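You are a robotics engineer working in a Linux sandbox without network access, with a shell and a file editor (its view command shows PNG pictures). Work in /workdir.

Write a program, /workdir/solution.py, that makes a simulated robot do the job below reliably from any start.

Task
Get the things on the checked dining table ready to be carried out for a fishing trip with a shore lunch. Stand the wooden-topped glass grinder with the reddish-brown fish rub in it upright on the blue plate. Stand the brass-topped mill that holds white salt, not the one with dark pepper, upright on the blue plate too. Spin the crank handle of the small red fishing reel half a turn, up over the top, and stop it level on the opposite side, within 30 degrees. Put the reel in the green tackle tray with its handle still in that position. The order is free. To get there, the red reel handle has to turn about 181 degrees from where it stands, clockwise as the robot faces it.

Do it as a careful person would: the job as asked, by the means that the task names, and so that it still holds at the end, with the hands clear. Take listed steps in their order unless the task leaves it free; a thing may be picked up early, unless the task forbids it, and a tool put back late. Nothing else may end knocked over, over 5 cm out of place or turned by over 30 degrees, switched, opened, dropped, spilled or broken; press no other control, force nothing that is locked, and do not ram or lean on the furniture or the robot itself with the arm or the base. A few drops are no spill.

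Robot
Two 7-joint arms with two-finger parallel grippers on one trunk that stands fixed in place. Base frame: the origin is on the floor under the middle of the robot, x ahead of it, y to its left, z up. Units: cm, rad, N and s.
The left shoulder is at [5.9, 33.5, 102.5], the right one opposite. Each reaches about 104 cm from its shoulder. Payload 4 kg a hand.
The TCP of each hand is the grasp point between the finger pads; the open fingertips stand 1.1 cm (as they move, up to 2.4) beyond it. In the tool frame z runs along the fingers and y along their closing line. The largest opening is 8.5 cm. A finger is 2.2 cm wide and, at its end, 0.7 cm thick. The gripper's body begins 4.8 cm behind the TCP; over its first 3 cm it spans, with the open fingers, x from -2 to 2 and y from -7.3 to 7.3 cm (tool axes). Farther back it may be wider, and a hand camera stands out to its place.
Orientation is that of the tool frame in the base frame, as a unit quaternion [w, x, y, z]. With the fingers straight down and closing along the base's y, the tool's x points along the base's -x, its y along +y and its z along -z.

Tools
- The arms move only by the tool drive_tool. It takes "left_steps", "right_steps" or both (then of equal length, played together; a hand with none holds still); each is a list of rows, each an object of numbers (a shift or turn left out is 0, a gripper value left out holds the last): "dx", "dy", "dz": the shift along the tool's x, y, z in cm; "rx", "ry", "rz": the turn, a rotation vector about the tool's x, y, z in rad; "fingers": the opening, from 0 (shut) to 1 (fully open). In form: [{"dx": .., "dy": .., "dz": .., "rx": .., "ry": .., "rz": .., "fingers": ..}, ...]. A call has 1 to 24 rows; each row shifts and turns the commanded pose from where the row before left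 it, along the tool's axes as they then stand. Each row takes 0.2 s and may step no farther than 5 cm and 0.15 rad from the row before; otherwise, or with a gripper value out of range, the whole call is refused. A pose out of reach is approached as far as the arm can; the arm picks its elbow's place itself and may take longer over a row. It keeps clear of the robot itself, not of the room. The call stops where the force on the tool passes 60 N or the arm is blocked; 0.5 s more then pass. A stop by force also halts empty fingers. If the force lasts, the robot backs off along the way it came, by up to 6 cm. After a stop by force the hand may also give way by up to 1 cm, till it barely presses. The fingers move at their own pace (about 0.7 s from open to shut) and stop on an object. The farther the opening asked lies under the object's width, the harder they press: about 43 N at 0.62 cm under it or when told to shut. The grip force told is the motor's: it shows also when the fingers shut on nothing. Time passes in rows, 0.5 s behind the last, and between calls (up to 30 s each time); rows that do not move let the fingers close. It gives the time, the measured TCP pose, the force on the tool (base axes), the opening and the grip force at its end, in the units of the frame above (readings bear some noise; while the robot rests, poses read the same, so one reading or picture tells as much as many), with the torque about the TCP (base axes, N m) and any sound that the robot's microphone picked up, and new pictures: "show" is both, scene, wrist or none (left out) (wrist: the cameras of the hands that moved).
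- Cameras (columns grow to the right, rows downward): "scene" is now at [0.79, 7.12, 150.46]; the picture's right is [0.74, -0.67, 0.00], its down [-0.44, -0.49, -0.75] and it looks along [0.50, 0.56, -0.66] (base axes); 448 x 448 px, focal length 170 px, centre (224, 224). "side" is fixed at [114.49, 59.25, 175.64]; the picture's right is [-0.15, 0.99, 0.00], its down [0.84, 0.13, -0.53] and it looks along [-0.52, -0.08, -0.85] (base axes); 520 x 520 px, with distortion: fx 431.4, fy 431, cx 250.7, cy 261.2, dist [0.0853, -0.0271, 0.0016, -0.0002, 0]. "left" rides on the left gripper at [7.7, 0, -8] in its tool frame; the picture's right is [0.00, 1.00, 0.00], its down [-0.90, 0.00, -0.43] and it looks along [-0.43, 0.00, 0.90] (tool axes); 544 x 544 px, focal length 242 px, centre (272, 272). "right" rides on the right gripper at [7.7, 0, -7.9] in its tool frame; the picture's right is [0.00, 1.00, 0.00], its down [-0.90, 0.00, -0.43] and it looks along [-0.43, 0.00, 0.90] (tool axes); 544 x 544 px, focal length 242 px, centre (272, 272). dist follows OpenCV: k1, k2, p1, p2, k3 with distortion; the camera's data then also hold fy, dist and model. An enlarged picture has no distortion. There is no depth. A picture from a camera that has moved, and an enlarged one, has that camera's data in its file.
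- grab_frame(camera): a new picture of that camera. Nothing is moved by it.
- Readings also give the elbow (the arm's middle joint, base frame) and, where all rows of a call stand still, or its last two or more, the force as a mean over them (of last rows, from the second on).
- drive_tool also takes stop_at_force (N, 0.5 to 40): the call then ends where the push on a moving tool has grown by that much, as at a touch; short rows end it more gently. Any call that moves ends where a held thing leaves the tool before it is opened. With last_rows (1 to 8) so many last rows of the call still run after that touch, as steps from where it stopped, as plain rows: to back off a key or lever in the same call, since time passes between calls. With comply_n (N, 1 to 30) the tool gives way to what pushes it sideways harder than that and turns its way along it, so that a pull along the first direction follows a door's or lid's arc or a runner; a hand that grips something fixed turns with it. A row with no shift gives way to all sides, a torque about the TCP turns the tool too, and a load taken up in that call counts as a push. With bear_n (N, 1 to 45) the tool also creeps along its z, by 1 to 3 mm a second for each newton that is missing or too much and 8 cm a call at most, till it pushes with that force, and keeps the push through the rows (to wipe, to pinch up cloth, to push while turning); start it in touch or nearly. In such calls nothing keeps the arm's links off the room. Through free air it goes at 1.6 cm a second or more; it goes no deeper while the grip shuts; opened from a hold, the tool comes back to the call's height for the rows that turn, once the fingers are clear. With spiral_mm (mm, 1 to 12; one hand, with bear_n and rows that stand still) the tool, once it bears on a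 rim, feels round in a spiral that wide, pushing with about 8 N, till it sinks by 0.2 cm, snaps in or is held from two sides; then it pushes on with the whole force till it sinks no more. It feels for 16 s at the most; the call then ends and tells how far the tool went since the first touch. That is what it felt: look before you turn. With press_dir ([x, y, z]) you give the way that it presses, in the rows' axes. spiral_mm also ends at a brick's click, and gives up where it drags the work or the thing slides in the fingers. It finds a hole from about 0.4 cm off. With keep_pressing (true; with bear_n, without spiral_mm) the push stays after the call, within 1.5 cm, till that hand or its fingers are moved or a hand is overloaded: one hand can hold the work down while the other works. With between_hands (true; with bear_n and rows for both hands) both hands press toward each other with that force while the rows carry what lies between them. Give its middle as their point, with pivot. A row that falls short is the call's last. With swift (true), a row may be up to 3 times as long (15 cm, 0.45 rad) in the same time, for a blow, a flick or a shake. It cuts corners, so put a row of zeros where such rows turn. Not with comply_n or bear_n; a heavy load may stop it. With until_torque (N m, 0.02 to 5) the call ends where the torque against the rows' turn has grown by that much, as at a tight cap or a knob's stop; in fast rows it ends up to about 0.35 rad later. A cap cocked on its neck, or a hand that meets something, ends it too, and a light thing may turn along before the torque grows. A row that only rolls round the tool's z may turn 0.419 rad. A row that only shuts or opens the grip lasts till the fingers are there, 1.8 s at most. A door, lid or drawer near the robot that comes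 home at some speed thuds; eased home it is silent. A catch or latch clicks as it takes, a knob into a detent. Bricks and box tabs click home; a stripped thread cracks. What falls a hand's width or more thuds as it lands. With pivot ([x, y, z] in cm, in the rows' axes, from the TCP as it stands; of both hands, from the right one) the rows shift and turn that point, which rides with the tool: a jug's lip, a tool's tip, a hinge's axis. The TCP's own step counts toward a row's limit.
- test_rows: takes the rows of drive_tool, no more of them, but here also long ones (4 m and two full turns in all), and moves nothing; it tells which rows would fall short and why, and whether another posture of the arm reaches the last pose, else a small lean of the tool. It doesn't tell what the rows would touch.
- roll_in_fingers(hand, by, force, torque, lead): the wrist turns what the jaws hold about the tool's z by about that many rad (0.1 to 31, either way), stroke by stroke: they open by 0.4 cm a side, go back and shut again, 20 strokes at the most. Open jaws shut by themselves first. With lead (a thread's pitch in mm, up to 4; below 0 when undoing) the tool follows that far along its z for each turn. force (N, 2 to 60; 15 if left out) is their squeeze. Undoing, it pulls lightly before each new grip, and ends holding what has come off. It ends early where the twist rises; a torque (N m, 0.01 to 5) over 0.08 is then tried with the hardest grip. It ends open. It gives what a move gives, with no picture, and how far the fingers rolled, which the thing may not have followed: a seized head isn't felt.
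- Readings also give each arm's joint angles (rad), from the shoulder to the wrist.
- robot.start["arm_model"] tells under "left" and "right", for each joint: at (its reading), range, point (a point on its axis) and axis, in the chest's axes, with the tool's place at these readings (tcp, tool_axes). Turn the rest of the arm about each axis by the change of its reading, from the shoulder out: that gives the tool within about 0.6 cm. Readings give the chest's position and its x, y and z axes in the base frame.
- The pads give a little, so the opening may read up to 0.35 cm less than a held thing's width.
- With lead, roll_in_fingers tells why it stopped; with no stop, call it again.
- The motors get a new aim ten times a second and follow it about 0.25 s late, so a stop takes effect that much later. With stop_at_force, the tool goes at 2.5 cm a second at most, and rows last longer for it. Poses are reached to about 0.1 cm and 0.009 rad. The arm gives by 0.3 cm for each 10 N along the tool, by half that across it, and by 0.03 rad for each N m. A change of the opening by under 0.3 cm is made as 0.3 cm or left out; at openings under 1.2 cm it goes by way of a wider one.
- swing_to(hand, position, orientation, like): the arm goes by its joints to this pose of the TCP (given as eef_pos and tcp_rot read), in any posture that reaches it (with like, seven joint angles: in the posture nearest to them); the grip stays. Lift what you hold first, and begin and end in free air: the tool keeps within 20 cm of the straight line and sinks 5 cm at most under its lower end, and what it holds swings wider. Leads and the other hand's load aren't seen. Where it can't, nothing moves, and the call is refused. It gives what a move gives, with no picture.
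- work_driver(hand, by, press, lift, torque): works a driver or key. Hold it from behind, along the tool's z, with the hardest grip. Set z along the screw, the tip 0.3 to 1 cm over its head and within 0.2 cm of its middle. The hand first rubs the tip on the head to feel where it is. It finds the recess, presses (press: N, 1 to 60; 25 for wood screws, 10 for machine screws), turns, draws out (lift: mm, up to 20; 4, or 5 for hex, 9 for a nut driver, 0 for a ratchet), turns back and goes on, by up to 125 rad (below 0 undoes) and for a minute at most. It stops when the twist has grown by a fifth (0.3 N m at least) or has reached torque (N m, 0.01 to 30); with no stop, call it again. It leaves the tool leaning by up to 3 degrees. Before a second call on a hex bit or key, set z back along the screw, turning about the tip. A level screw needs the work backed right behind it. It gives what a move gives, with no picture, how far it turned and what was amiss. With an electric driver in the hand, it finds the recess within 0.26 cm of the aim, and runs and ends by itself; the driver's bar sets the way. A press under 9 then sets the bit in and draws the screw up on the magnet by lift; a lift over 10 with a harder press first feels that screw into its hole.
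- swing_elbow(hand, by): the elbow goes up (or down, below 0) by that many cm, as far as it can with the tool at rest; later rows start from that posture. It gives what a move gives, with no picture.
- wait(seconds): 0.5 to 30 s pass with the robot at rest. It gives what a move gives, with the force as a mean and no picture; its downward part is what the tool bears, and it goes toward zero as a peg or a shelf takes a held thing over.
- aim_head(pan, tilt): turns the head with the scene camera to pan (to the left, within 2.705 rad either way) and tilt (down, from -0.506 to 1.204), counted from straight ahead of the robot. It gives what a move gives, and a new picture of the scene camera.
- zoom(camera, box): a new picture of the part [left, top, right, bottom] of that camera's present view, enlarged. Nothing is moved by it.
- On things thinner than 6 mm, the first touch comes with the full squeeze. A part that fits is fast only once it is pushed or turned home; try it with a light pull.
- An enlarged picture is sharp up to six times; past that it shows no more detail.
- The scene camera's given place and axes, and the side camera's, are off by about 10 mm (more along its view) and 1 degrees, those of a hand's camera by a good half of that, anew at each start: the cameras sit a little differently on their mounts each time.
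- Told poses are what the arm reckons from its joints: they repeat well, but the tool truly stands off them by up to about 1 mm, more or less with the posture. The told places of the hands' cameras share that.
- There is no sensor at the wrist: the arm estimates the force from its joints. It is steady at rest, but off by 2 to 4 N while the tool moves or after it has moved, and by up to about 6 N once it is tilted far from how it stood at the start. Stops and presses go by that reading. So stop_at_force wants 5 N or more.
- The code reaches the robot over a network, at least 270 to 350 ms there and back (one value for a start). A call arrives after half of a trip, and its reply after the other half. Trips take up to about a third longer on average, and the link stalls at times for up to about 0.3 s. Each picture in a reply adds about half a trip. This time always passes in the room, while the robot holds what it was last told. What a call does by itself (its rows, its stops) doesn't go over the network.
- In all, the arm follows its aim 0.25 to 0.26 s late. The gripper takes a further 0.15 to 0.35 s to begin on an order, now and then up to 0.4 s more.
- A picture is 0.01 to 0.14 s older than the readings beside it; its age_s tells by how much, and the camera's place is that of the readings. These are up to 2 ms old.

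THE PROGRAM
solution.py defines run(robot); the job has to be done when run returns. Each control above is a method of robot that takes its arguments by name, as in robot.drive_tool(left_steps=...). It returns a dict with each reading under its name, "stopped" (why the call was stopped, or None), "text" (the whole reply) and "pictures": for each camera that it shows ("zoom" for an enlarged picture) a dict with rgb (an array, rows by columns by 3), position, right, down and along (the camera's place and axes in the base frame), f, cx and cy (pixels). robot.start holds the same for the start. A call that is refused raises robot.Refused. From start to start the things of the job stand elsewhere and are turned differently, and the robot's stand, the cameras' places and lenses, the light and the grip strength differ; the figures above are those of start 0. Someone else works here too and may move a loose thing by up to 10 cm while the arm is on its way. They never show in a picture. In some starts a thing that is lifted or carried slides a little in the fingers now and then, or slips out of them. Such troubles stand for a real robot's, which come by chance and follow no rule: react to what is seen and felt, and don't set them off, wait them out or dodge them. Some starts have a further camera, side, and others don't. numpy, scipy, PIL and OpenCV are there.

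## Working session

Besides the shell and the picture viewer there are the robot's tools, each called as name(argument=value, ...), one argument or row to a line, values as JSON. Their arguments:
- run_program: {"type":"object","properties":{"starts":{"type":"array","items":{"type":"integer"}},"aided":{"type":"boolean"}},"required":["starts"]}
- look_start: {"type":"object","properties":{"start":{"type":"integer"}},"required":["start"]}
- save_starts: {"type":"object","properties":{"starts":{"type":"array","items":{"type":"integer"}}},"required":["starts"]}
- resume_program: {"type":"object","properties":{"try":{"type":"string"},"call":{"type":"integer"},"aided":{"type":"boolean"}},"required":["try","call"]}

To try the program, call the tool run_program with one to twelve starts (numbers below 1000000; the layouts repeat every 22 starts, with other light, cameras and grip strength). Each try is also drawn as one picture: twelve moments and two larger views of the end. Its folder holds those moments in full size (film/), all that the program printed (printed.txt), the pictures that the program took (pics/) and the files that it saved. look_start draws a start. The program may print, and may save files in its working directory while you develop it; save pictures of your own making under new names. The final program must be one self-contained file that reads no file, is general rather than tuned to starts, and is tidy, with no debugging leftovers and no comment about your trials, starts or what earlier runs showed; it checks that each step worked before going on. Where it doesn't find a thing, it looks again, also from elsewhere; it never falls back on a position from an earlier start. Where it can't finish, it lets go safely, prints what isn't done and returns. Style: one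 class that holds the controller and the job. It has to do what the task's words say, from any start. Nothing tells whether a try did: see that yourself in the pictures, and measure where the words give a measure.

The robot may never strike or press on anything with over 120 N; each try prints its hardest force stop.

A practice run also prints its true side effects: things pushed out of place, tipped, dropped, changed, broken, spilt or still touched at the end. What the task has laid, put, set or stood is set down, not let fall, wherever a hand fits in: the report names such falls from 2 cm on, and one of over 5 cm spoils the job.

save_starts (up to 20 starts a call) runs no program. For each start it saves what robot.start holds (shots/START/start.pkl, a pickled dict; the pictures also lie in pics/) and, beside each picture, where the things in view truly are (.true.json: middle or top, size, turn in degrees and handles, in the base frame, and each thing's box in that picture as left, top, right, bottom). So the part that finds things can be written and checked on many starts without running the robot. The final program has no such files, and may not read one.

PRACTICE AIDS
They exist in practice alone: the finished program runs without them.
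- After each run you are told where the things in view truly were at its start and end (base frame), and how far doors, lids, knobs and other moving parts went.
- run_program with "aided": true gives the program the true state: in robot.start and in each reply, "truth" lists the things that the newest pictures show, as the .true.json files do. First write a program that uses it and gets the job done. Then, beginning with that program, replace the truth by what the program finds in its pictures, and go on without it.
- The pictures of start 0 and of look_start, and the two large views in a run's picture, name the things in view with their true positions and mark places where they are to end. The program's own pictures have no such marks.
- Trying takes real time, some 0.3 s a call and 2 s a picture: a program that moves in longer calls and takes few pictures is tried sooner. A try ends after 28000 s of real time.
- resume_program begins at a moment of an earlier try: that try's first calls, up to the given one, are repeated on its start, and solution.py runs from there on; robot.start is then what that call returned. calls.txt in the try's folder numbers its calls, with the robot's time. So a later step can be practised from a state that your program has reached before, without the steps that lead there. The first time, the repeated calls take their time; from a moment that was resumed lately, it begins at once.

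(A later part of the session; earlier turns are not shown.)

View /workdir/runs/036_start104/film.png

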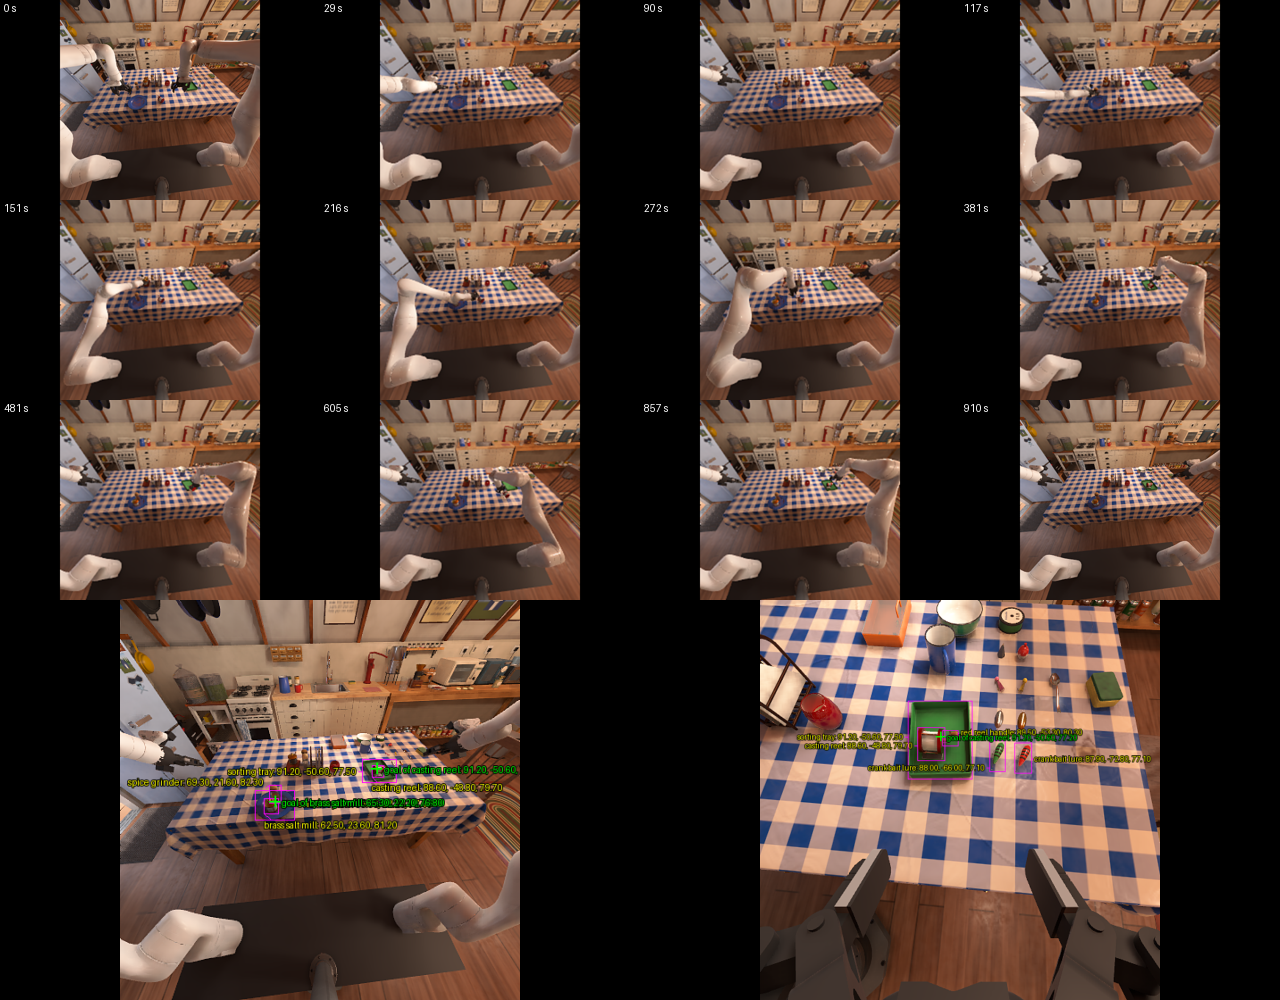

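View /workdir/runs/036_start103/film.png

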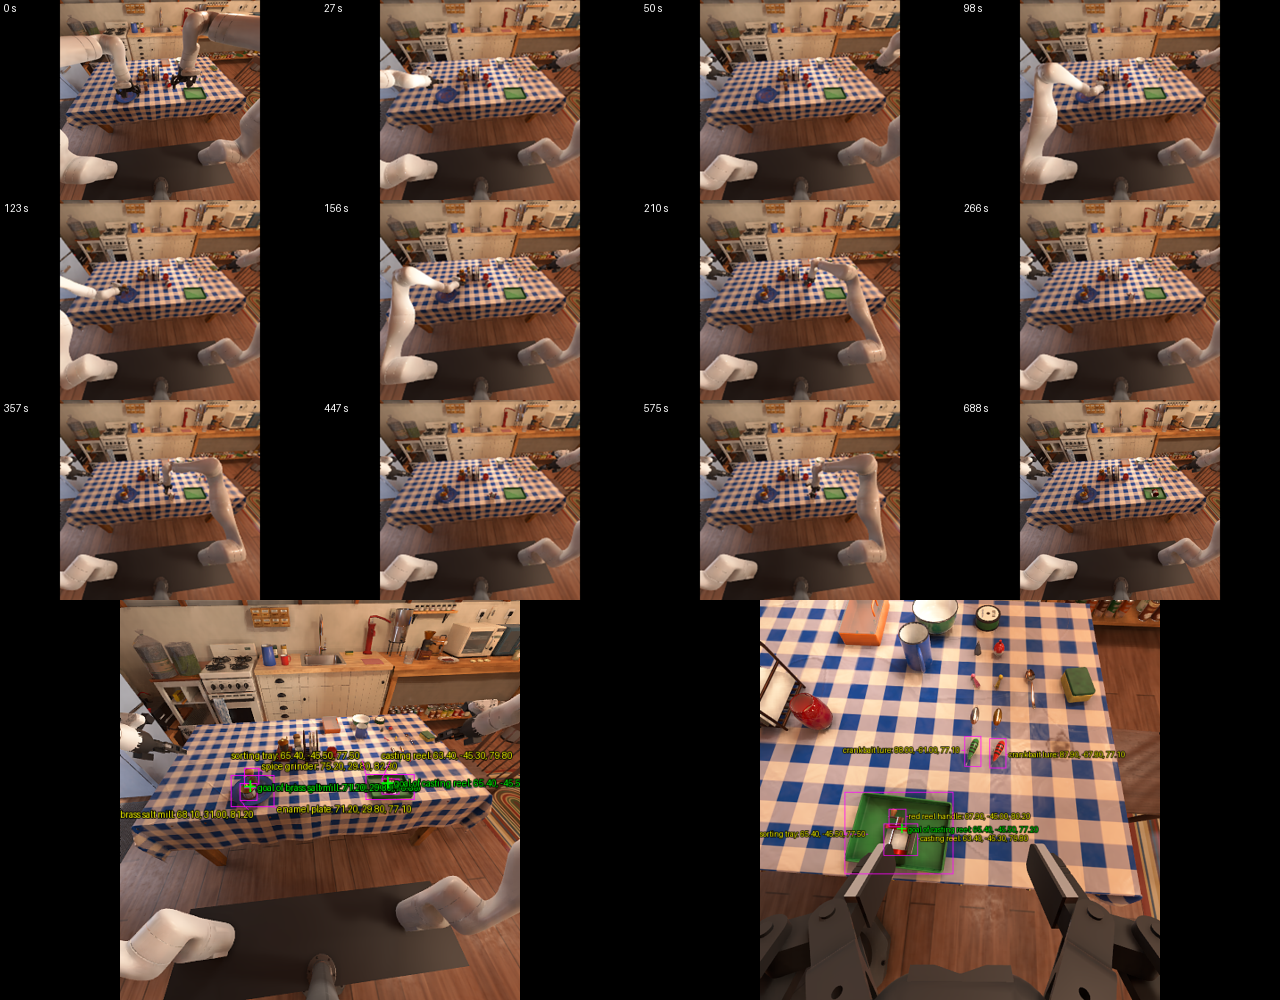

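```bash
cd /workdir; sed -n 420,900p solution.py
```

```text
        if gate < 1:
            pad_marks = {hand: find_pad_marks(own[hand]) for hand in HANDS}
        unknowns = least_squares(errors, unknowns, loss="soft_l1", x_scale=spread, args=(pairs, pad_marks)).x
    points = places(unknowns)
    return dict(zip(HANDS, unknowns[:12].reshape(2, 6))), fit_cloth(points[np.unique(pairs)])


def fit_cloth(checks):
    """The lattice of the blue checks, and how far it extends."""
    points = checks[:, :2]
    pairs = cKDTree(points).query_pairs(13, output_type="ndarray")
    steps = (points[pairs[:, 0]] - points[pairs[:, 1]]) @ [1, 1j]
    steps = steps[np.abs(steps) > 8]
    basis = np.median(np.abs(steps)) * turn(np.angle(np.mean(steps ** 4)) / 4 * UP)[:2, :2].T
    origin = points[np.argmin(np.linalg.norm(points - points.mean(axis=0), axis=1))]
    for _ in range(3):
        cells = np.round((points - origin) @ np.linalg.inv(basis))
        solution = np.linalg.lstsq(np.c_[cells, np.ones(len(cells))], points, rcond=None)[0]
        basis, origin = solution[:2], solution[2]
    return SimpleNamespace(z=checks[0, 2], origin=origin, to_cells=np.linalg.inv(basis),
                           low=cells.min(axis=0) - 0.25, high=cells.max(axis=0) + 0.25)


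def cloth_shades(cloth, points):
    """The cloth's shade at the points (0 cream, 1 half-tone, 2 blue), and where it is clear of a border."""
    cells = (points[..., :2] - cloth.origin) @ cloth.to_cells
    offset = np.abs(cells - np.round(cells))
    return (offset < 0.25).sum(axis=-1), np.all(np.abs(offset - 0.25) > 0.035, axis=-1)


def on_cloth(cloth, points, beyond=0.0):
    """Whether the points lie among the blue checks that were seen, or within so many periods of them."""
    cells = (points[..., :2] - cloth.origin) @ cloth.to_cells
    return np.all((cells > cloth.low - beyond) & (cells < cloth.high + beyond), axis=-1)


def bare_cloth(view, cloth, grid, ignored):
    """Where on the table's grid this view shows the cloth's pattern, and where it can tell at all."""
    seen = (sample(view, view.open * (1 - ignored), grid) > 0.99) & on_cloth(cloth, grid, 0.5)
    shade, plain = cloth_shades(cloth, grid)
    usable = seen & plain
    if any(np.sum(usable & (shade == k)) < 50 for k in range(3)):
        return np.zeros_like(seen), np.zeros_like(seen)
    actual = np.log(sample(view, blur(view.rgb.astype(np.float32), 0.7), grid) + 40)
    expected = np.array([np.median(actual[usable & (shade == k)], axis=0) for k in range(3)])[shade]
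    weight = usable.astype(np.float32)[..., None]
    share = cv2.blur(weight, (11, 11))

    def mean(image):
        return cv2.blur(image * weight, (11, 11)) / (share[..., None] + 1e-6)

    def covariance(a, b):
        return (mean(a * b) - mean(a) * mean(b)).mean(axis=-1)

    own, model = covariance(actual, actual), covariance(expected, expected)
    matches = ((covariance(actual, expected) > 0.85 * np.sqrt(np.abs(own * model)))
               & (own < 2.2 * model) & (own > 0.3 * model) & (share > 0.35) & (model > 5e-4))
    return seen & (cv2.dilate(matches.astype(np.uint8), np.ones((9, 9), np.uint8)) > 0), seen


def carve_heights(views, cloth, grid, things):
    """Heights over the grid of whatever hides the cloth from nearly all views, apart from the known things."""
    step = grid[1, 0, 0] - grid[0, 0, 0]
    maps = []
    for view in views:
        known = np.zeros(view.open.shape, np.uint8)
        for thing in things:
            paint(known, outline(view, np.concatenate([points for _, points in parts_of(thing)])), 1)
        known = cv2.dilate(known, np.ones((7, 7), np.uint8))
        maps.append(np.dstack([*bare_cloth(view, cloth, grid, known), np.zeros(grid.shape[:2])]).astype(np.uint8))
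    heights = np.zeros(grid.shape[:2])
    standing = on_cloth(cloth, grid)
    for height in np.arange(2.0, 26.0):
        counts = 0
        for view, bare in zip(views, maps):
            scale = (view.pose[0][2] - cloth.z) / (view.pose[0][2] - cloth.z - height)
            row, column = (1 - scale) * (view.pose[0][:2] - grid[0, 0, :2]) / step
            counts = counts + cv2.warpAffine(bare, np.array([[scale, 0, column], [0, scale, row]]), heights.shape[::-1],
                                             flags=cv2.INTER_NEAREST | cv2.WARP_INVERSE_MAP)
        standing &= (counts[..., 0] <= 0.15 * counts[..., 1]) & (counts[..., 1] >= 2)
        heights[standing] = height + 0.5
    return heights


# ---------------------------------------------------------------- finding and fitting things

def outline(view, points):
    """The pixels of those of the points that lie before the camera."""
    return project(view, points[depth_of(view, points) > 1])


def draw(view, parts, shape, corner=(0, 0), scale=1.0):
    """Render parts, far ones first: each pixel gets its part's number, counted from 1."""
    canvas = np.zeros(shape, np.uint8)
    distances = [np.linalg.norm(points.mean(axis=0) - view.pose[0]) for _, points in parts]
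    for k in np.argsort(distances)[::-1]:
        paint(canvas, (outline(view, parts[k][1]) - corner) * scale, int(k) + 1)
    return canvas


def cut_window(view, thing, others, margin):
    """The view's colour evidence round the thing, less what the hand, nearer things or look-alikes cover."""
    points = np.concatenate([part for _, part in parts_of(thing)])
    pixels, limit = outline(view, points), view.open.shape[::-1]
    if len(pixels) < 3:
        return None
    distance = np.linalg.norm(points.mean(axis=0) - view.pose[0])
    per_cm = view.focal / max(depth_of(view, points.mean(axis=0)), 0.7 * distance)
    corner = np.maximum(pixels.min(axis=0) - margin * per_cm, 0)
    extent = np.minimum(pixels.max(axis=0) + margin * per_cm, limit) - corner
    if extent.min() < 8:
        return None
    scale = 170 / extent.max()
    size = tuple(int(n) + 1 for n in extent * scale)
    warp = np.array([[scale, 0, -corner[0] * scale], [0, scale, -corner[1] * scale]])
    colours = {colour for colour, _ in parts_of(thing)} - {None}
    covering = [(colour, part) for colour, part in standing_parts(others)
                if thing.kind in FLOOR_HEIGHTS or colour in colours
                or np.linalg.norm(part.mean(axis=0) - view.pose[0]) < distance - 1.5]
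    inside = cv2.warpAffine(np.ones_like(view.open), warp, size)
    inside *= draw(view, covering, size[::-1], corner, scale) == 0
    unhidden = cv2.warpAffine(view.open, warp, size)
    window = SimpleNamespace(view=view, corner=corner, scale=scale, shape=size[::-1], maps={})
    for colour in colours:
        rating = cv2.warpAffine(view.colours[colour], warp, size)
        valid = inside * np.maximum(unhidden, rating > 0.7)
        if colour == "blue":
            valid *= 1 - cv2.warpAffine(view.blue_checks, warp, size)
        sigma = max(0.5 * per_cm * scale, 3.0)
        surround = blur(rating * valid, sigma) / (blur(valid, sigma) + 1e-3)
        evidence = valid * (rating - surround + 0.3 * (rating - 0.5))
        window.maps[colour] = SimpleNamespace(rating=rating, valid=valid, evidence=evidence.ravel(), sigma=sigma)
    return window


def cut_windows(views, thing, others, margin):
    return [window for view in views if (window := cut_window(view, thing, others, margin))]


def agreement(windows, thing):
    """How well the thing's coloured parts cover their colours' evidence."""
    parts = parts_of(thing)
    total = 0.0
    for window in windows:
        numbers = draw(window.view, parts, window.shape, window.corner, window.scale).ravel()
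        for colour, maps in window.maps.items():
            sums = np.bincount(numbers, maps.evidence, len(parts) + 1)[1:]
            total += sum(value for value, part in zip(sums, parts) if part[0] == colour)
    return total


def best_of(windows, trials):
    return max(trials, key=lambda trial: agreement(windows, trial))


def quality(windows, thing, colour=None):
    """The share of the thing's visible coloured parts that shows the colour, less the share round them."""
    parts = parts_of(thing)
    colour = colour or parts[0][0]
    shows = np.array([False] + [part[0] == colour for part in parts])
    sums = np.zeros((2, 2))
    for window in windows:
        maps = window.maps[colour]
        inner = shows[draw(window.view, parts, window.shape, window.corner, window.scale)]
        rim = (blur(inner.astype(np.float32), maps.sigma) > 0.1) & ~inner
        sums += [[np.sum((maps.rating * maps.valid)[area]), np.sum(maps.valid[area])] for area in (inner, rim)]
    return sums[0, 0] / (sums[0, 1] + 30) - sums[1, 0] / (sums[1, 1] + 30)


def refine(views, thing, freedoms, others=(), reach=0.8):
    """Fit the thing to the views by a pattern search; each freedom moves it by about a cm for a unit."""
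    windows = cut_windows(views, thing, others, 1.5 + 2 * reach)
    best = agreement(windows, thing)
    step = reach
    while windows and step > 0.03:
        for _ in range(5):
            before = best
            for freedom, amount in product(freedoms, (step, -step)):
                trial = freedom(thing, amount)
                score = agreement(windows, trial)
                if score > best:
                    thing, best = trial, score
            if best == before:
                break
        step /= 2
    return changed(thing, quality=quality(windows, thing), score=best,
                   knob_quality=0.0 if thing.crank is None else quality(windows, thing, "wood"))


def sliding(direction):
    return lambda thing, amount: changed(thing, pose=shifted(thing.pose, amount * np.asarray(direction, float)))


def spinning(axis, about=(0, 0, 0), lever=4.0):
    """The freedom to turn about an axis of the base frame through a point of the thing's own frame."""
    def freedom(thing, amount):
        position, rotation = thing.pose
        turned = turn(np.asarray(axis) * amount / lever) @ rotation
        return changed(thing, pose=(position + (rotation - turned) @ about, turned))
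    return freedom


def pitching(thing, amount):
    return spinning(thing.pose[1][:, 0], SPOOL_HEIGHT * UP)(thing, amount)


def cranking(thing, amount):
    return changed(thing, crank=thing.crank + amount / CRANK_RADIUS)


def level_freedoms(thing):
    """The ways in which a resting thing may have moved."""
    freedoms = [sliding((1, 0, 0)), sliding((0, 1, 0))]
    if thing.kind in ("tray", "reel") or not upright(thing):
        freedoms.append(spinning(UP, SPOOL_HEIGHT * UP, lever=10.0 if thing.kind == "tray" else 4.0))
    return freedoms


def colour_peaks(views, cloth, patch, covering=(), near=None):
    """Places on the table where the views agree on such a patch of colour, best first."""
    step, (colour, height, radius, least) = 0.5, patch
    middle, half = (np.zeros(2), 135) if near is None else (near[:2], 16 + radius)
    grid = plane_grid(middle - half, middle + half, step, cloth.z + height)
    seen = [sample(view, view.open * (draw(view, covering, view.open.shape) == 0), grid) for view in views]
    total = sum(sample(view, view.colours[colour], grid) * weight for view, weight in zip(views, seen))
    disc = cv2.getStructuringElement(cv2.MORPH_ELLIPSE, (2 * int(radius / step) + 1,) * 2).astype(np.float32)
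    total, count = (cv2.filter2D(image, -1, disc / disc.sum()) for image in (total, sum(seen)))
    rating = total / np.maximum(count, min(1.6, 0.6 * len(views))) * on_cloth(cloth, grid, 0.6)
    rating *= np.min([np.linalg.norm(grid - shoulder, axis=-1) for shoulder in SHOULDERS.values()], axis=0) < 114
    peaks = []
    while rating.max() > least and len(peaks) < 10:
        peak = grid[np.unravel_index(np.argmax(rating), rating.shape)]
        rating[np.linalg.norm(grid - peak, axis=-1) < 2 * radius] = 0
        peaks.append(peak - height * UP)
    return peaks


def find_crank(views, reel, others, sides=(0, np.pi)):
    """Tell on which side of the reel the knob is and at what angle, and fit the whole reel."""
    trials = []
    for flip in sides:
        side = changed(reel, pose=(reel.pose[0], reel.pose[1] @ turn(flip * UP)), crank=0.0)
        windows = cut_windows(views, side, others, 3.0)
        for angle in np.radians(np.arange(-84, 270, 12)):
            trial = changed(side, crank=angle)
            trials.append((quality(windows, trial, "wood"), trial))
    reel = max(trials, key=lambda trial: trial[0])[1]
    return refine(views, reel, level_freedoms(reel) + [cranking], others, reach=0.3)


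# The patch by which each kind is found (colour, height, radius, least share), and the least quality of a fit.
PATCHES = {
    "mill": ("brass", 7.0, 2.5, 0.35),
    "grinder": ("wood", 10.0, 2.0, 0.2),
    "plate": ("blue", 2.1, 9.0, 0.45),
    "tray": ("green", 2.0, 7.0, 0.5),
    "reel": ("red", 4.0, 3.5, 0.11),
}
LYING_PATCHES = {"mill": ("brass", 3.5, 4.0, 0.12), "grinder": ("rub", 2.4, 2.0, 0.2)}
LEAST_QUALITY = {"mill": 0.35, "grinder": 0.28, "plate": 0.35, "tray": 0.5, "reel": 0.25}


def views_of(views, point):
    """The closest views that show the point."""
    closest = sorted(views, key=lambda view: np.linalg.norm(view.pose[0] - point))
    return ([view for view in closest if sample(view, view.open, point[None, None]) > 0.5] or closest)[:6]


def settle_reel(views, cloth, reel, others):
    """Tell how the reel rests: on its foot, rolled over, or propped up on its crank or on something else."""
    middle, heading = placed(reel.pose, SPOOL_HEIGHT * UP), heading_of(reel.pose[1][:, 1]) - np.pi / 2
    floor, windows = floor_under(middle, cloth.z, others), cut_windows(views, reel, others, 3.5)

    def laid(yaw, pitch, roll):
        rotation = Rotation.from_euler("ZXY", (yaw, pitch, roll)).as_matrix()
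        trial = changed(reel, pose=(middle - SPOOL_HEIGHT * rotation[:, 2], rotation))
        return sliding(UP)(trial, floor - lowest(trial))

    fits = [refine(views, laid(heading, 0, roll), level_freedoms(reel), others, 0.5)
            for roll in (0, TIPPED_ROLL, -TIPPED_ROLL)]
    for pitch in (0, *FALLEN_PITCHES):
        fit = laid(heading, pitch, 0)
        for reach in (1.0, 0.5):
            spun = spinning(UP, SPOOL_HEIGHT * UP, lever=1.0)
            fit = best_of(windows, [spun(fit, yaw) for yaw in np.radians(range(0, 360, 20))])
            fit = refine(views, fit, level_freedoms(reel) + [sliding(UP), pitching], others, reach)
        if lowest(fit) > floor - 1.0 and (not upright(fit) or fit.pose[0][2] > floor + 0.5):
            fits.append(fit)
    scores = np.array([agreement(windows, fit) for fit in fits])
    scores[0] += 0.1 * abs(scores[0])
    return fits[np.argmax(scores)]


def settle(views, cloth, thing, others):
    """Fit the thing as it rests; a mill or grinder may stand on the table, on the plate or higher up."""
    if thing.kind == "reel":
        return settle_reel(views, cloth, thing, others)
    if thing.kind not in FLOOR_HEIGHTS:
        thing = refine(views, thing, level_freedoms(thing) + [sliding(UP)], others, 0.5)
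        clearance = lowest(thing) - floor_under(thing.pose[0], cloth.z, others)
        if abs(clearance) < 0.9:
            thing = sliding(UP)(thing, -clearance)
    return refine(views, thing, level_freedoms(thing), others, 0.4)


def find_kind(views, cloth, kind, others, near=None):
    """All things of this kind that the views show, best first."""
    yaws = np.radians(range(0, 180, 20)) if kind in ("tray", "reel") else (0,)
    covering = standing_parts(others) if kind in FLOOR_HEIGHTS else []
    found = []
    for peak in colour_peaks(views, cloth, PATCHES[kind], covering, near):
        if kind == "grinder" and any(other.kind == "mill" and apart(other.pose[0], peak) < 4.5 for other in others):
            continue
        chosen = views_of(views, peak + PATCHES[kind][1] * UP)
        peak = peak + (1.5 * UP if kind == "mill" else 0)
        windows = cut_windows(chosen[:3], thing_at(kind, peak), others + found, 5.0)
        offsets = np.zeros((1, 3)) if kind in RADII else box(*[np.arange(-3, 3.1, 1.0)] * 2, (0,))
        thing = best_of(windows, [thing_at(kind, peak + offset, yaw) for offset, yaw in product(offsets, yaws)])
        thing = refine(chosen, thing, level_freedoms(thing), others + found, 1.0)
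        thing = settle(chosen, cloth, thing, others + found)
        fresh = all(apart(thing.pose[0], other.pose[0]) > 3.5 for other in found)
        if thing.quality > LEAST_QUALITY[kind] and fresh and -1.0 < lowest(thing) - cloth.z < 3.2:
            found.append(thing)
    return sorted(found, key=lambda thing: -thing.quality)


def find_all(views, cloth):
    """All things in the views, each fitted once more with the others known."""
    found = []
    for kind in PATCHES:
        found += find_kind(views, cloth, kind, found)
    for k, thing in enumerate(found):
        others, chosen = found[:k] + found[k + 1:], views_of(views, placed(thing.pose, 4 * UP))
        found[k] = settle(chosen, cloth, thing, others)
        if thing.kind == "reel":
            found[k] = find_crank(chosen, found[k], others)
    return found


def tints_seen(views, thing, region, things):
    """The tints that the views show of a region of the thing, where neither a top nor another thing hides it."""
    parts = [(None, placed(thing.pose, region))] + standing_parts(other for other in things if other is not thing)
    if region[:, 2].max() < SHAPES[thing.kind][0][1][:, 2].min():
        parts.append(parts_of(thing)[0])
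    seen = [np.zeros((0, 3))]
    for view in views:
        if depth_of(view, parts[0][1][0]) > 3:
            seen.append(view.tint[(draw(view, parts, view.open.shape) == 1) & (view.open > 0)])
    return np.concatenate(seen)


def likeness(views, thing, things):
    """Above 0 for what the task names: a red reel with its knob, a mill with a white filling,
    a grinder with a reddish filling under warm, light wood."""
    if thing.kind in FLOOR_HEIGHTS:
        return thing.quality
    if thing.kind == "reel":
        return thing.quality + thing.knob_quality - 0.77
    if thing.kind == "mill":
        filling = tints_seen(views, thing, lathe((2.7, 1.2), (2.7, 3.8)), things)
        return np.median(filling[:, 2]) + 1.02 if len(filling) > 30 else -1.0
    filling = tints_seen(views, thing, lathe((1.6, 1.0), (1.6, 3.8)), things)
    beside_label = filling[filling[:, 2] < -0.8]
    top = tints_seen(views, thing, lathe((1.8, 9.5), (1.8, 11.0)), things)
    if min(len(beside_label), len(top)) < 30:
        return -1.0
    return np.median(beside_label[:, 0]) + np.median(top, axis=0) @ [0, -1, 0.4] - 0.2


def fit_tilted(views, thing, others):
    """Fit a mill or a grinder that may be tilted in any way."""
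    freedoms = [sliding(axis) for axis in np.eye(3)] + [spinning(axis, 5 * UP) for axis in np.eye(3)]
    return refine(views, changed(thing, shape=TILTED_SHAPES[thing.kind]), freedoms, others, 0.6)


def find_lying(views, cloth, kind, others):
    """The salt mill or the grinder with the rub, if it lies on its side somewhere; else None."""
    found = []
    for peak in colour_peaks(views, cloth, LYING_PATCHES[kind]):
        middle = peak + (floor_under(peak, 0, others) + RADII[kind]) * UP
        chosen, thing = views_of(views, middle), changed(thing_at(kind, peak), shape=TILTED_SHAPES[kind])
        windows = cut_windows(chosen[:3], thing, others, 9.0)
        poses = [(middle + offset - 3 * level(yaw), turn(yaw * UP) @ turn([0, np.pi / 2, 0]))
                 for offset, yaw in product(box(range(-3, 4), range(-3, 4), (0,)), np.radians(range(0, 360, 20)))]
        thing = best_of(windows, [changed(thing, pose=pose) for pose in poses])
        thing = fit_tilted(chosen, refine(chosen, thing, level_freedoms(thing), others, 1.0), others)
        if kind == "mill":
            fills = likeness(views, thing, others) > 0
        else:
            fills = quality(cut_windows(chosen, thing, others, 2.0), thing, "rub") > 0.2
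        if fills and thing.quality > 0.37 and -1.0 < lowest(thing) - cloth.z < 3.2:
            found.append(thing)
    return max(found, key=lambda thing: thing.quality, default=None)


def identify(views, cloth):
    """The things of the job under their kinds' names, and their look-alikes under other names."""
    found, things = find_all(views, cloth), {}
    for k, thing in enumerate(sorted(found, key=lambda thing: -likeness(views, thing, found))):
        if thing.kind not in things and likeness(views, thing, found) > 0:
            things[thing.kind] = thing
        elif thing.kind in RADII:
            things[f"other {k}"] = thing
    for kind in RADII:
        if kind in things:
            others = [thing for name, thing in things.items() if name != kind]
            fit = fit_tilted(views_of(views, placed(things[kind].pose, 4 * UP)), things[kind], others)
        else:
            things = {name: thing for name, thing in things.items() if name == thing.kind or thing.quality > 0.5}
            fit = find_lying(views, cloth, kind, list(things.values()))
        if fit is not None and not upright(fit):
            things[kind] = fit
    return things


# ---------------------------------------------------------------- planning

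def trace(start, route, step, step_turn):
    """The route's poses after start, filled in to small steps."""
    return [pose for a, b in zip([start] + route, route) for pose in between(a, b, step, step_turn)]


def stacked(poses):
    return np.array([pose[0] for pose in poses]), np.array([pose[1] for pose in poses])


def unit(vectors):
    return vectors / (np.linalg.norm(vectors, axis=-1, keepdims=True) + 1e-9)


def strain(hand, poses):
    """How awkward the tool poses are for the arm with its elbow up; infinite where it can't take them."""
    positions, rotations = stacked(poses)
    fingers = rotations[:, :, 2]
    wrist = positions - WRIST_TO_TCP * fingers - SHOULDERS[hand]
    length, outward = np.linalg.norm(wrist, axis=1), unit(wrist * [1, 1, 0])
    spread = np.arccos(np.clip((length ** 2 + FOREARM ** 2 - UPPER_ARM ** 2) / (2 * length * FOREARM), -1, 1))
    slope = (np.arcsin(wrist[:, 2] / length) - spread)[:, None]
    forearm, top = np.cos(slope) * outward + np.sin(slope) * UP, np.cos(slope) * UP - np.sin(slope) * outward
    in_line = np.sum(forearm * fingers, axis=1)
    top = top - (np.sum(top * fingers, axis=1) / (1.001 + in_line))[:, None] * (forearm + fingers)
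    twist = np.arccos(np.clip(np.sum(unit(top) * rotations[:, :, 0], axis=1), -1, 1))
    bend, out = np.arccos(np.clip(in_line, -1, 1)), np.hypot(wrist[:, 0], wrist[:, 1])
    cost = (np.maximum(length - 64, 0) / 6) ** 2 + (np.maximum(38 - out, 0) / 8) ** 2
    cost += 0.3 * twist ** 2 + (np.maximum(bend - 1.6, 0) / 0.3) ** 2
    possible = (length < 72.6) & (out > 24) & (bend < 2.0) & (twist < 2.5) & (fingers[:, 2] < -0.23)
    return np.where(possible, cost, np.inf)


def gaps(scene, poses, spheres):
    """For each tool pose, the spheres' least distance from the table, the known things and the clutter."""
    positions, rotations = stacked(poses)
    centres = positions[:, None] + spheres[:, :3] @ rotations.transpose(0, 2, 1)
    found = [centres[..., 2] - scene.table_z]
    found += [tree.query(centres, distance_upper_bound=9.0)[0] for tree in (scene.known, scene.clutter)]
    return [(distance - spheres[:, 3]).min(axis=1) for distance in found]


def room_at(scene, points):
    return np.minimum(scene.known.query(points)[0], scene.clutter.query(points)[0])


def crowding(scene, poses, spheres, least=0.2):
    """How close the spheres come to anything; the clutter's outline is generous, so it may be grazed."""
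    table, known, clutter = gaps(scene, poses, spheres)
    cost = 2 * np.exp(-np.maximum(table, 0) / 0.4) + 6 * np.exp(-np.maximum(np.minimum(known, clutter), -2) / 0.8)
    return np.where((table > 0.2) & (known > least) & (clutter > least - 1.2), cost, np.inf)


def visit_costs(scene, hand, poses, gap, hover):
    """The cost of coming to each tool pose along the fingers, from hover cm away."""
    costs = strain(hand, poses)
    live = np.flatnonzero(np.isfinite(costs))
    if len(live):
        lines = [[backed(poses[k], distance) for k in live] for distance in np.linspace(0, hover, 4)]
        costs[live] = np.maximum(costs[live], strain(hand, lines[-1]))
        costs[live] += np.max([crowding(scene, line, hand_spheres(gap)) for line in lines], axis=0)
    return costs


def lifted(pose):
```

run_program(
  starts=[112,113,114,115,116,117,118,119,120,121,122,123],
)

```text
start 112: the program ran to its end; ended at 558 s after 296 calls; force stops 0; side effects: none; picture: runs/037_start112/film.png
truly, at the start (base frame, cm): spice grinder middle [74.1, 14.5, 81.8], turned -21.0 degrees; enamel plate middle [81.1, 44.6, 77.1], turned 179.0 degrees; brass salt mill middle [98.8, 34.3, 82.7], turned -8.0 degrees; red reel handle middle [74.0, 3.0, 80.0], turned to 88.9 degrees (shut 0.0, open 360.0); casting reel middle [70.0, 0.9, 79.3], turned 128.0 degrees; sorting tray middle [73.5, -30.7, 77.5], turned -78.0 degrees
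truly, at the end (base frame, cm): spice grinder middle [84.9, 45.1, 82.3], turned 3.0 degrees; enamel plate middle [81.1, 44.6, 77.1], turned 179.0 degrees; brass salt mill middle [77.8, 44.2, 81.2], turned -9.0 degrees; red reel handle middle [75.5, -28.8, 80.2], turned to 279.5 degrees (shut 0.0, open 360.0); casting reel middle [71.5, -31.0, 79.7], turned 108.0 degrees; sorting tray middle [73.5, -30.7, 77.5], turned -78.0 degrees; crankbait lure middle [88.0, -66.0, 77.1], turned -18.0 degrees; crankbait lure middle [87.9, -72.8, 77.1], turned -22.0 degrees
truly, parts that move: red reel handle turns from 0 (shut) to 360 (open) degrees: 88.9 at the start, 88.9 to 303.5 on the way, 279.5 at the end
Looking anew, since the right hand didn't get there (stopped in row 9 (right hand): the held thing left the tool; the commanded pose is now the measured one).
All is done.

start 113: the program ran to its end; ended at 507 s after 252 calls; force stops 0; side effects: none; picture: runs/037_start113/film.png
truly, at the start (base frame, cm): spice grinder middle [100.4, 24.3, 81.8], turned 98.0 degrees; enamel plate middle [66.0, 12.4, 77.1], turned -77.0 degrees; brass salt mill middle [98.8, 13.5, 82.7], turned -8.0 degrees; red reel handle middle [64.4, -20.6, 80.0], turned to 88.9 degrees (shut 0.0, open 360.0); casting reel middle [66.8, -16.8, 79.3], turned -21.0 degrees; sorting tray middle [96.1, -42.2, 77.5], turned 121.0 degrees
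truly, at the end (base frame, cm): spice grinder middle [69.7, 11.3, 82.3], turned 86.0 degrees; enamel plate middle [66.0, 12.4, 77.1], turned -77.0 degrees; brass salt mill middle [63.5, 14.2, 81.2], turned -20.0 degrees; red reel handle middle [97.9, -46.3, 80.2], turned to 279.3 degrees (shut 0.0, open 360.0); casting reel middle [96.1, -42.1, 79.7], turned 12.0 degrees; sorting tray middle [96.1, -42.2, 77.5], turned 121.0 degrees; crankbait lure middle [88.0, -61.0, 77.1], turned -18.0 degrees; crankbait lure middle [87.9, -67.8, 77.1], turned -22.0 degrees
truly, parts that move: red reel handle turns from 0 (shut) to 360 (open) degrees: 88.9 at the start, 87.7 to 279.3 on the way, 279.3 at the end
Looking anew, since the reel isn't where it was expected.
All is done.

start 114: the program ran to its end; ended at 350 s after 209 calls; force stops 0; side effects: none; picture: runs/037_start114/film.png
truly, at the start (base frame, cm): spice grinder middle [25.8, 106.4, 81.8], turned -66.0 degrees; enamel plate middle [31.8, 83.3, 77.1], turned 130.0 degrees; brass salt mill middle [45.7, 101.2, 82.7], turned 37.0 degrees; red reel handle middle [55.5, 63.3, 80.0], turned to 88.9 degrees (shut 0.0, open 360.0); casting reel middle [52.2, 60.2, 79.3], turned 143.0 degrees; sorting tray middle [82.2, 63.0, 77.5], turned -77.0 degrees
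truly, at the end (base frame, cm): spice grinder middle [33.6, 86.7, 82.3], turned -42.0 degrees; enamel plate middle [31.8, 83.3, 77.1], turned 130.0 degrees; brass salt mill middle [29.7, 80.8, 81.2], turned 61.0 degrees; red reel handle middle [85.1, 62.5, 80.3], turned to 276.3 degrees (shut 0.0, open 360.0); casting reel middle [81.1, 60.3, 79.7], turned 108.0 degrees; sorting tray middle [82.3, 63.0, 77.5], turned -77.0 degrees; brass pepper mill middle [51.4, 105.5, 82.7], turned 37.0 degrees; salt grinder middle [54.8, 95.4, 81.8], turned 65.0 degrees; mill stand middle [48.5, 103.4, 77.0], turned 37.0 degrees; pack of napkins middle [60.0, 88.9, 87.4], turned 42.0 degrees; pack of napkins middle [61.3, 87.6, 87.4], turned 42.0 degrees
truly, parts that move: red reel handle turns from 0 (shut) to 360 (open) degrees: 88.9 at the start, 88.9 to 276.3 on the way, 276.3 at the end; fly box lid turns from 0 (shut) to 110 (open) degrees: -0 at the start, -0 to -0 on the way, -0 at the end
All is done.

start 115: the program ran to its end; ended at 425 s after 238 calls; force stops 0; side effects: none; picture: runs/037_start115/film.png
truly, at the start (base frame, cm): spice grinder middle [84.9, 8.2, 81.8], turned -38.0 degrees; enamel plate middle [66.5, 41.4, 77.1], turned -66.0 degrees; brass salt mill middle [98.8, 26.4, 82.7], turned -8.0 degrees; red reel handle middle [81.8, -15.6, 80.0], turned to 88.9 degrees (shut 0.0, open 360.0); casting reel middle [83.0, -11.3, 79.3], turned -5.0 degrees; sorting tray middle [73.2, -28.4, 77.5], turned -6.0 degrees
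truly, at the end (base frame, cm): spice grinder middle [70.5, 42.0, 82.3], turned -62.0 degrees; enamel plate middle [66.5, 41.4, 77.1], turned -66.0 degrees; brass salt mill middle [63.8, 40.2, 81.2], turned 40.0 degrees; red reel handle middle [74.3, -30.8, 80.3], turned to 278.1 degrees (shut 0.0, open 360.0); casting reel middle [73.4, -26.4, 79.7], turned -1.0 degrees; sorting tray middle [73.2, -28.4, 77.5], turned -6.0 degrees; crankbait lure middle [88.0, -56.0, 77.1], turned -18.0 degrees; crankbait lure middle [87.9, -62.8, 77.1], turned -22.0 degrees
truly, parts that move: red reel handle turns from 0 (shut) to 360 (open) degrees: 88.9 at the start, 88.9 to 278.1 on the way, 278.1 at the end
All is done.

start 116: the program ran to its end; ended at 416 s after 235 calls; force stops 0; side effects: none; picture: runs/037_start116/film.png
truly, at the start (base frame, cm): spice grinder middle [79.5, 11.0, 81.8], turned -128.0 degrees; enamel plate middle [73.1, 40.6, 77.1], turned 140.0 degrees; brass salt mill middle [98.8, 26.8, 82.7], turned -8.0 degrees; red reel handle middle [70.1, -1.8, 80.0], turned to 88.9 degrees (shut 0.0, open 360.0); casting reel middle [67.8, 2.1, 79.3], turned 42.0 degrees; sorting tray middle [89.5, -37.0, 77.5], turned -107.0 degrees
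truly, at the end (base frame, cm): spice grinder middle [77.1, 41.1, 82.3], turned -113.0 degrees; enamel plate middle [73.1, 40.6, 77.1], turned 140.0 degrees; brass salt mill middle [69.9, 40.3, 81.2], turned -6.0 degrees; red reel handle middle [89.3, -41.5, 80.3], turned to 278.5 degrees (shut 0.0, open 360.0); casting reel middle [89.4, -37.0, 79.7], turned -11.0 degrees; sorting tray middle [89.5, -37.0, 77.5], turned -106.0 degrees; crankbait lure middle [88.0, -56.0, 77.1], turned -18.0 degrees; crankbait lure middle [87.9, -62.8, 77.1], turned -22.0 degrees
truly, parts that move: red reel handle turns from 0 (shut) to 360 (open) degrees: 88.9 at the start, 88.3 to 278.5 on the way, 278.5 at the end
All is done.

start 117: the program ran to its end; ended at 554 s after 268 calls; force stops 0; side effects: none; picture: runs/037_start117/film.png
truly, at the start (base frame, cm): spice grinder middle [78.5, 4.2, 81.8], turned 165.0 degrees; enamel plate middle [66.0, 26.2, 77.1], turned 20.0 degrees; brass salt mill middle [98.8, 9.3, 82.7], turned -8.0 degrees; red reel handle middle [64.4, -32.0, 80.0], turned to 88.9 degrees (shut 0.0, open 360.0); casting reel middle [68.5, -33.8, 79.3], turned -103.0 degrees; sorting tray middle [67.3, -59.1, 77.5], turned 94.0 degrees
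truly, at the end (base frame, cm): spice grinder middle [68.9, 29.1, 82.3], turned 165.0 degrees; enamel plate middle [66.0, 26.2, 77.1], turned 20.0 degrees; brass salt mill middle [63.6, 24.2, 81.2], turned 52.0 degrees; red reel handle middle [65.2, -60.3, 80.3], turned to 272.2 degrees (shut 0.0, open 360.0); casting reel middle [69.5, -59.0, 79.7], turned -85.0 degrees; sorting tray middle [67.3, -59.1, 77.5], turned 94.0 degrees; crankbait lure middle [88.0, -66.0, 77.1], turned -18.0 degrees; crankbait lure middle [87.9, -72.8, 77.1], turned -22.0 degrees
truly, parts that move: red reel handle turns from 0 (shut) to 360 (open) degrees: 88.9 at the start, 88.9 to 284.3 on the way, 272.2 at the end
Looking anew, since the reel isn't where it was expected.
All is done.

start 118: the program ran to its end; ended at 372 s after 206 calls; force stops 0; side effects: none; picture: runs/037_start118/film.png
truly, at the start (base frame, cm): spice grinder middle [73.5, 15.1, 81.8], turned -55.0 degrees; enamel plate middle [75.8, 39.1, 77.1], turned -69.0 degrees; brass salt mill middle [98.8, 18.4, 82.7], turned -8.0 degrees; red reel handle middle [59.0, -7.1, 80.0], turned to 88.9 degrees (shut 0.0, open 360.0); casting reel middle [63.1, -9.0, 79.3], turned -105.0 degrees; sorting tray middle [73.5, -33.0, 77.5], turned -47.0 degrees
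truly, at the end (base frame, cm): spice grinder middle [79.7, 39.6, 82.3], turned -31.0 degrees; enamel plate middle [75.8, 39.1, 77.1], turned -69.0 degrees; brass salt mill middle [72.7, 39.8, 81.2], turned -33.0 degrees; red reel handle middle [69.2, -31.5, 80.4], turned to 269.0 degrees (shut 0.0, open 360.0); casting reel middle [73.5, -33.0, 79.7], turned -120.0 degrees; sorting tray middle [73.5, -33.0, 77.5], turned -47.0 degrees; crankbait lure middle [88.0, -61.0, 77.1], turned -18.0 degrees; crankbait lure middle [87.9, -67.8, 77.1], turned -22.0 degrees
truly, parts that move: red reel handle turns from 0 (shut) to 360 (open) degrees: 88.9 at the start, 88.9 to 269 on the way, 269 at the end
All is done.

start 119: the program ran to its end; ended at 2608 s after 1435 calls; force stops 0; side effects: none; picture: runs/037_start119/film.png
truly, at the start (base frame, cm): spice grinder middle [71.9, 14.3, 81.8], turned 2.0 degrees; enamel plate middle [69.5, 49.9, 77.1], turned -164.0 degrees; brass salt mill middle [91.8, 31.3, 82.7], turned -8.0 degrees; red reel handle middle [89.3, -14.3, 80.0], turned to 88.9 degrees (shut 0.0, open 360.0); casting reel middle [85.4, -16.6, 79.3], turned 132.0 degrees; sorting tray middle [84.5, -35.6, 77.5], turned -20.0 degrees
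truly, at the end (base frame, cm): spice grinder middle [73.1, 51.1, 82.3], turned 41.0 degrees; enamel plate middle [69.5, 49.9, 77.1], turned -164.0 degrees; brass salt mill middle [66.4, 50.0, 81.2], turned -30.0 degrees; red reel handle middle [68.9, -4.8, 79.1], turned to 0.8 degrees (shut 0.0, open 360.0); casting reel middle [65.0, -7.0, 79.3], turned 120.0 degrees; sorting tray middle [84.5, -35.6, 77.5], turned -20.0 degrees; crankbait lure middle [88.0, -56.0, 77.1], turned -18.0 degrees; crankbait lure middle [87.9, -62.8, 77.1], turned -22.0 degrees
truly, parts that move: red reel handle turns from 0 (shut) to 360 (open) degrees: 88.9 at the start, -3.6 to 88.9 on the way, 0.8 at the end
Looking anew, since the right hand didn't get there (stopped in row 6 (right hand): the held thing left the tool; the commanded pose is now the measured one).
Looking anew, since the right hand didn't get there (stopped in row 3 (right hand): the held thing left the tool; the commanded pose is now the measured one).
Looking anew, since the right hand didn't get there (stopped in row 3 (right hand): the held thing left the tool; the commanded pose is now the measured one).
Not done: the reel's handle isn't turned; the reel isn't in the tray.

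start 120: the program ran to its end; ended at 374 s after 222 calls; force stops 0; side effects: none; picture: runs/037_start120/film.png
truly, at the start (base frame, cm): spice grinder middle [81.5, 2.3, 81.8], turned 168.0 degrees; enamel plate middle [68.8, 33.9, 77.1], turned -41.0 degrees; brass salt mill middle [98.8, 27.2, 82.7], turned -8.0 degrees; red reel handle middle [61.9, -28.0, 80.0], turned to 90.0 degrees (shut 0.0, open 360.0); casting reel middle [57.4, -27.1, 79.4], turned 90.0 degrees; sorting tray middle [93.8, -30.1, 77.5], turned 76.0 degrees
truly, at the end (base frame, cm): spice grinder middle [72.7, 34.0, 82.3], turned 156.0 degrees; enamel plate middle [68.8, 33.9, 77.1], turned -41.0 degrees; brass salt mill middle [65.8, 34.8, 81.2], turned -46.0 degrees; red reel handle middle [94.6, -34.6, 80.3], turned to 275.3 degrees (shut 0.0, open 360.0); casting reel middle [93.8, -30.2, 79.7], turned -1.0 degrees; sorting tray middle [93.8, -30.1, 77.5], turned 75.0 degrees; crankbait lure middle [88.0, -51.0, 77.1], turned -18.0 degrees; crankbait lure middle [87.9, -57.8, 77.1], turned -22.0 degrees
truly, parts that move: red reel handle turns from 0 (shut) to 360 (open) degrees: 90 at the start, 87.4 to 275.3 on the way, 275.3 at the end
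All is done.

start 121: the program ran to its end; ended at 382 s after 211 calls; force stops 0; side effects: none; picture: runs/037_start121/film.png
truly, at the start (base frame, cm): spice grinder middle [86.7, 12.2, 81.8], turned 76.0 degrees; enamel plate middle [77.2, 47.2, 77.1], turned -63.0 degrees; brass salt mill middle [98.8, 35.8, 82.7], turned -8.0 degrees; red reel handle middle [81.0, -15.6, 80.0], turned to 88.9 degrees (shut 0.0, open 360.0); casting reel middle [85.4, -14.5, 79.3], turned -65.0 degrees; sorting tray middle [94.8, -44.0, 77.5], turned 22.0 degrees
truly, at the end (base frame, cm): spice grinder middle [81.1, 48.0, 82.3], turned 77.0 degrees; enamel plate middle [77.2, 47.2, 77.1], turned -63.0 degrees; brass salt mill middle [74.2, 46.8, 81.2], turned -8.0 degrees; red reel handle middle [90.5, -45.1, 80.4], turned to 270.7 degrees (shut 0.0, open 360.0); casting reel middle [94.8, -43.8, 79.7], turned -84.0 degrees; sorting tray middle [94.8, -44.0, 77.5], turned 22.0 degrees; crankbait lure middle [88.0, -61.0, 77.1], turned -18.0 degrees; crankbait lure middle [87.9, -67.8, 77.1], turned -22.0 degrees
truly, parts that move: red reel handle turns from 0 (shut) to 360 (open) degrees: 88.9 at the start, 88.9 to 270.7 on the way, 270.7 at the end
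All is done.

start 122: the program ran to its end; ended at 630 s after 326 calls; force stops 0; side effects: none; picture: runs/037_start122/film.png
truly, at the start (base frame, cm): spice grinder middle [76.5, 13.7, 81.8], turned -80.0 degrees; enamel plate middle [75.4, 50.5, 77.1], turned 95.0 degrees; brass salt mill middle [98.8, 36.9, 82.7], turned -8.0 degrees; red reel handle middle [64.0, -14.5, 80.0], turned to 88.9 degrees (shut 0.0, open 360.0); casting reel middle [59.8, -12.8, 79.3], turned 79.0 degrees; sorting tray middle [94.6, -22.4, 77.5], turned 137.0 degrees
truly, at the end (base frame, cm): spice grinder middle [79.3, 51.6, 82.3], turned -67.0 degrees; enamel plate middle [75.3, 50.5, 77.1], turned 95.0 degrees; brass salt mill middle [72.2, 49.7, 81.2], turned 5.0 degrees; red reel handle middle [95.4, -24.5, 80.3], turned to 276.6 degrees (shut 0.0, open 360.0); casting reel middle [92.8, -20.8, 79.7], turned 24.0 degrees; sorting tray middle [94.6, -22.4, 77.5], turned 137.0 degrees; crankbait lure middle [88.0, -61.0, 77.1], turned -18.0 degrees; crankbait lure middle [87.9, -67.8, 77.1], turned -22.0 degrees
truly, parts that move: red reel handle turns from 0 (shut) to 360 (open) degrees: 88.9 at the start, 77.4 to 276.6 on the way, 276.6 at the end; fly box lid turns from 0 (shut) to 110 (open) degrees: -0 at the start, -0 to -0 on the way, -0 at the end
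Looking anew, since the left hand didn't get there (stopped in row 3 (left hand): the held thing left the tool; the commanded pose is now the measured one).
Looking anew, since the reel isn't where it was expected.
All is done.

start 123: the program ran to its end; ended at 446 s after 257 calls; force stops 0; side effects: none; picture: runs/037_start123/film.png
truly, at the start (base frame, cm): spice grinder middle [79.4, 15.4, 81.8], turned 99.0 degrees; enamel plate middle [66.0, 36.2, 77.1], turned -53.0 degrees; brass salt mill middle [98.8, 32.0, 82.7], turned -8.0 degrees; red reel handle middle [92.0, -20.5, 80.0], turned to 88.9 degrees (shut 0.0, open 360.0); casting reel middle [91.7, -16.0, 79.3], turned 15.0 degrees; sorting tray middle [69.3, -23.8, 77.5], turned -64.0 degrees
truly, at the end (base frame, cm): spice grinder middle [69.9, 36.3, 82.3], turned 86.0 degrees; enamel plate middle [66.0, 36.2, 77.1], turned -53.0 degrees; brass salt mill middle [63.1, 36.7, 81.2], turned -45.0 degrees; red reel handle middle [72.6, -26.7, 80.3], turned to 276.9 degrees (shut 0.0, open 360.0); casting reel middle [69.3, -23.6, 79.7], turned 36.0 degrees; sorting tray middle [69.3, -23.8, 77.5], turned -64.0 degrees; crankbait lure middle [88.0, -66.0, 77.1], turned -18.0 degrees; crankbait lure middle [87.9, -72.8, 77.1], turned -22.0 degrees
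truly, parts that move: red reel handle turns from 0 (shut) to 360 (open) degrees: 88.9 at the start, 87.9 to 276.9 on the way, 276.9 at the end
All is done.
```

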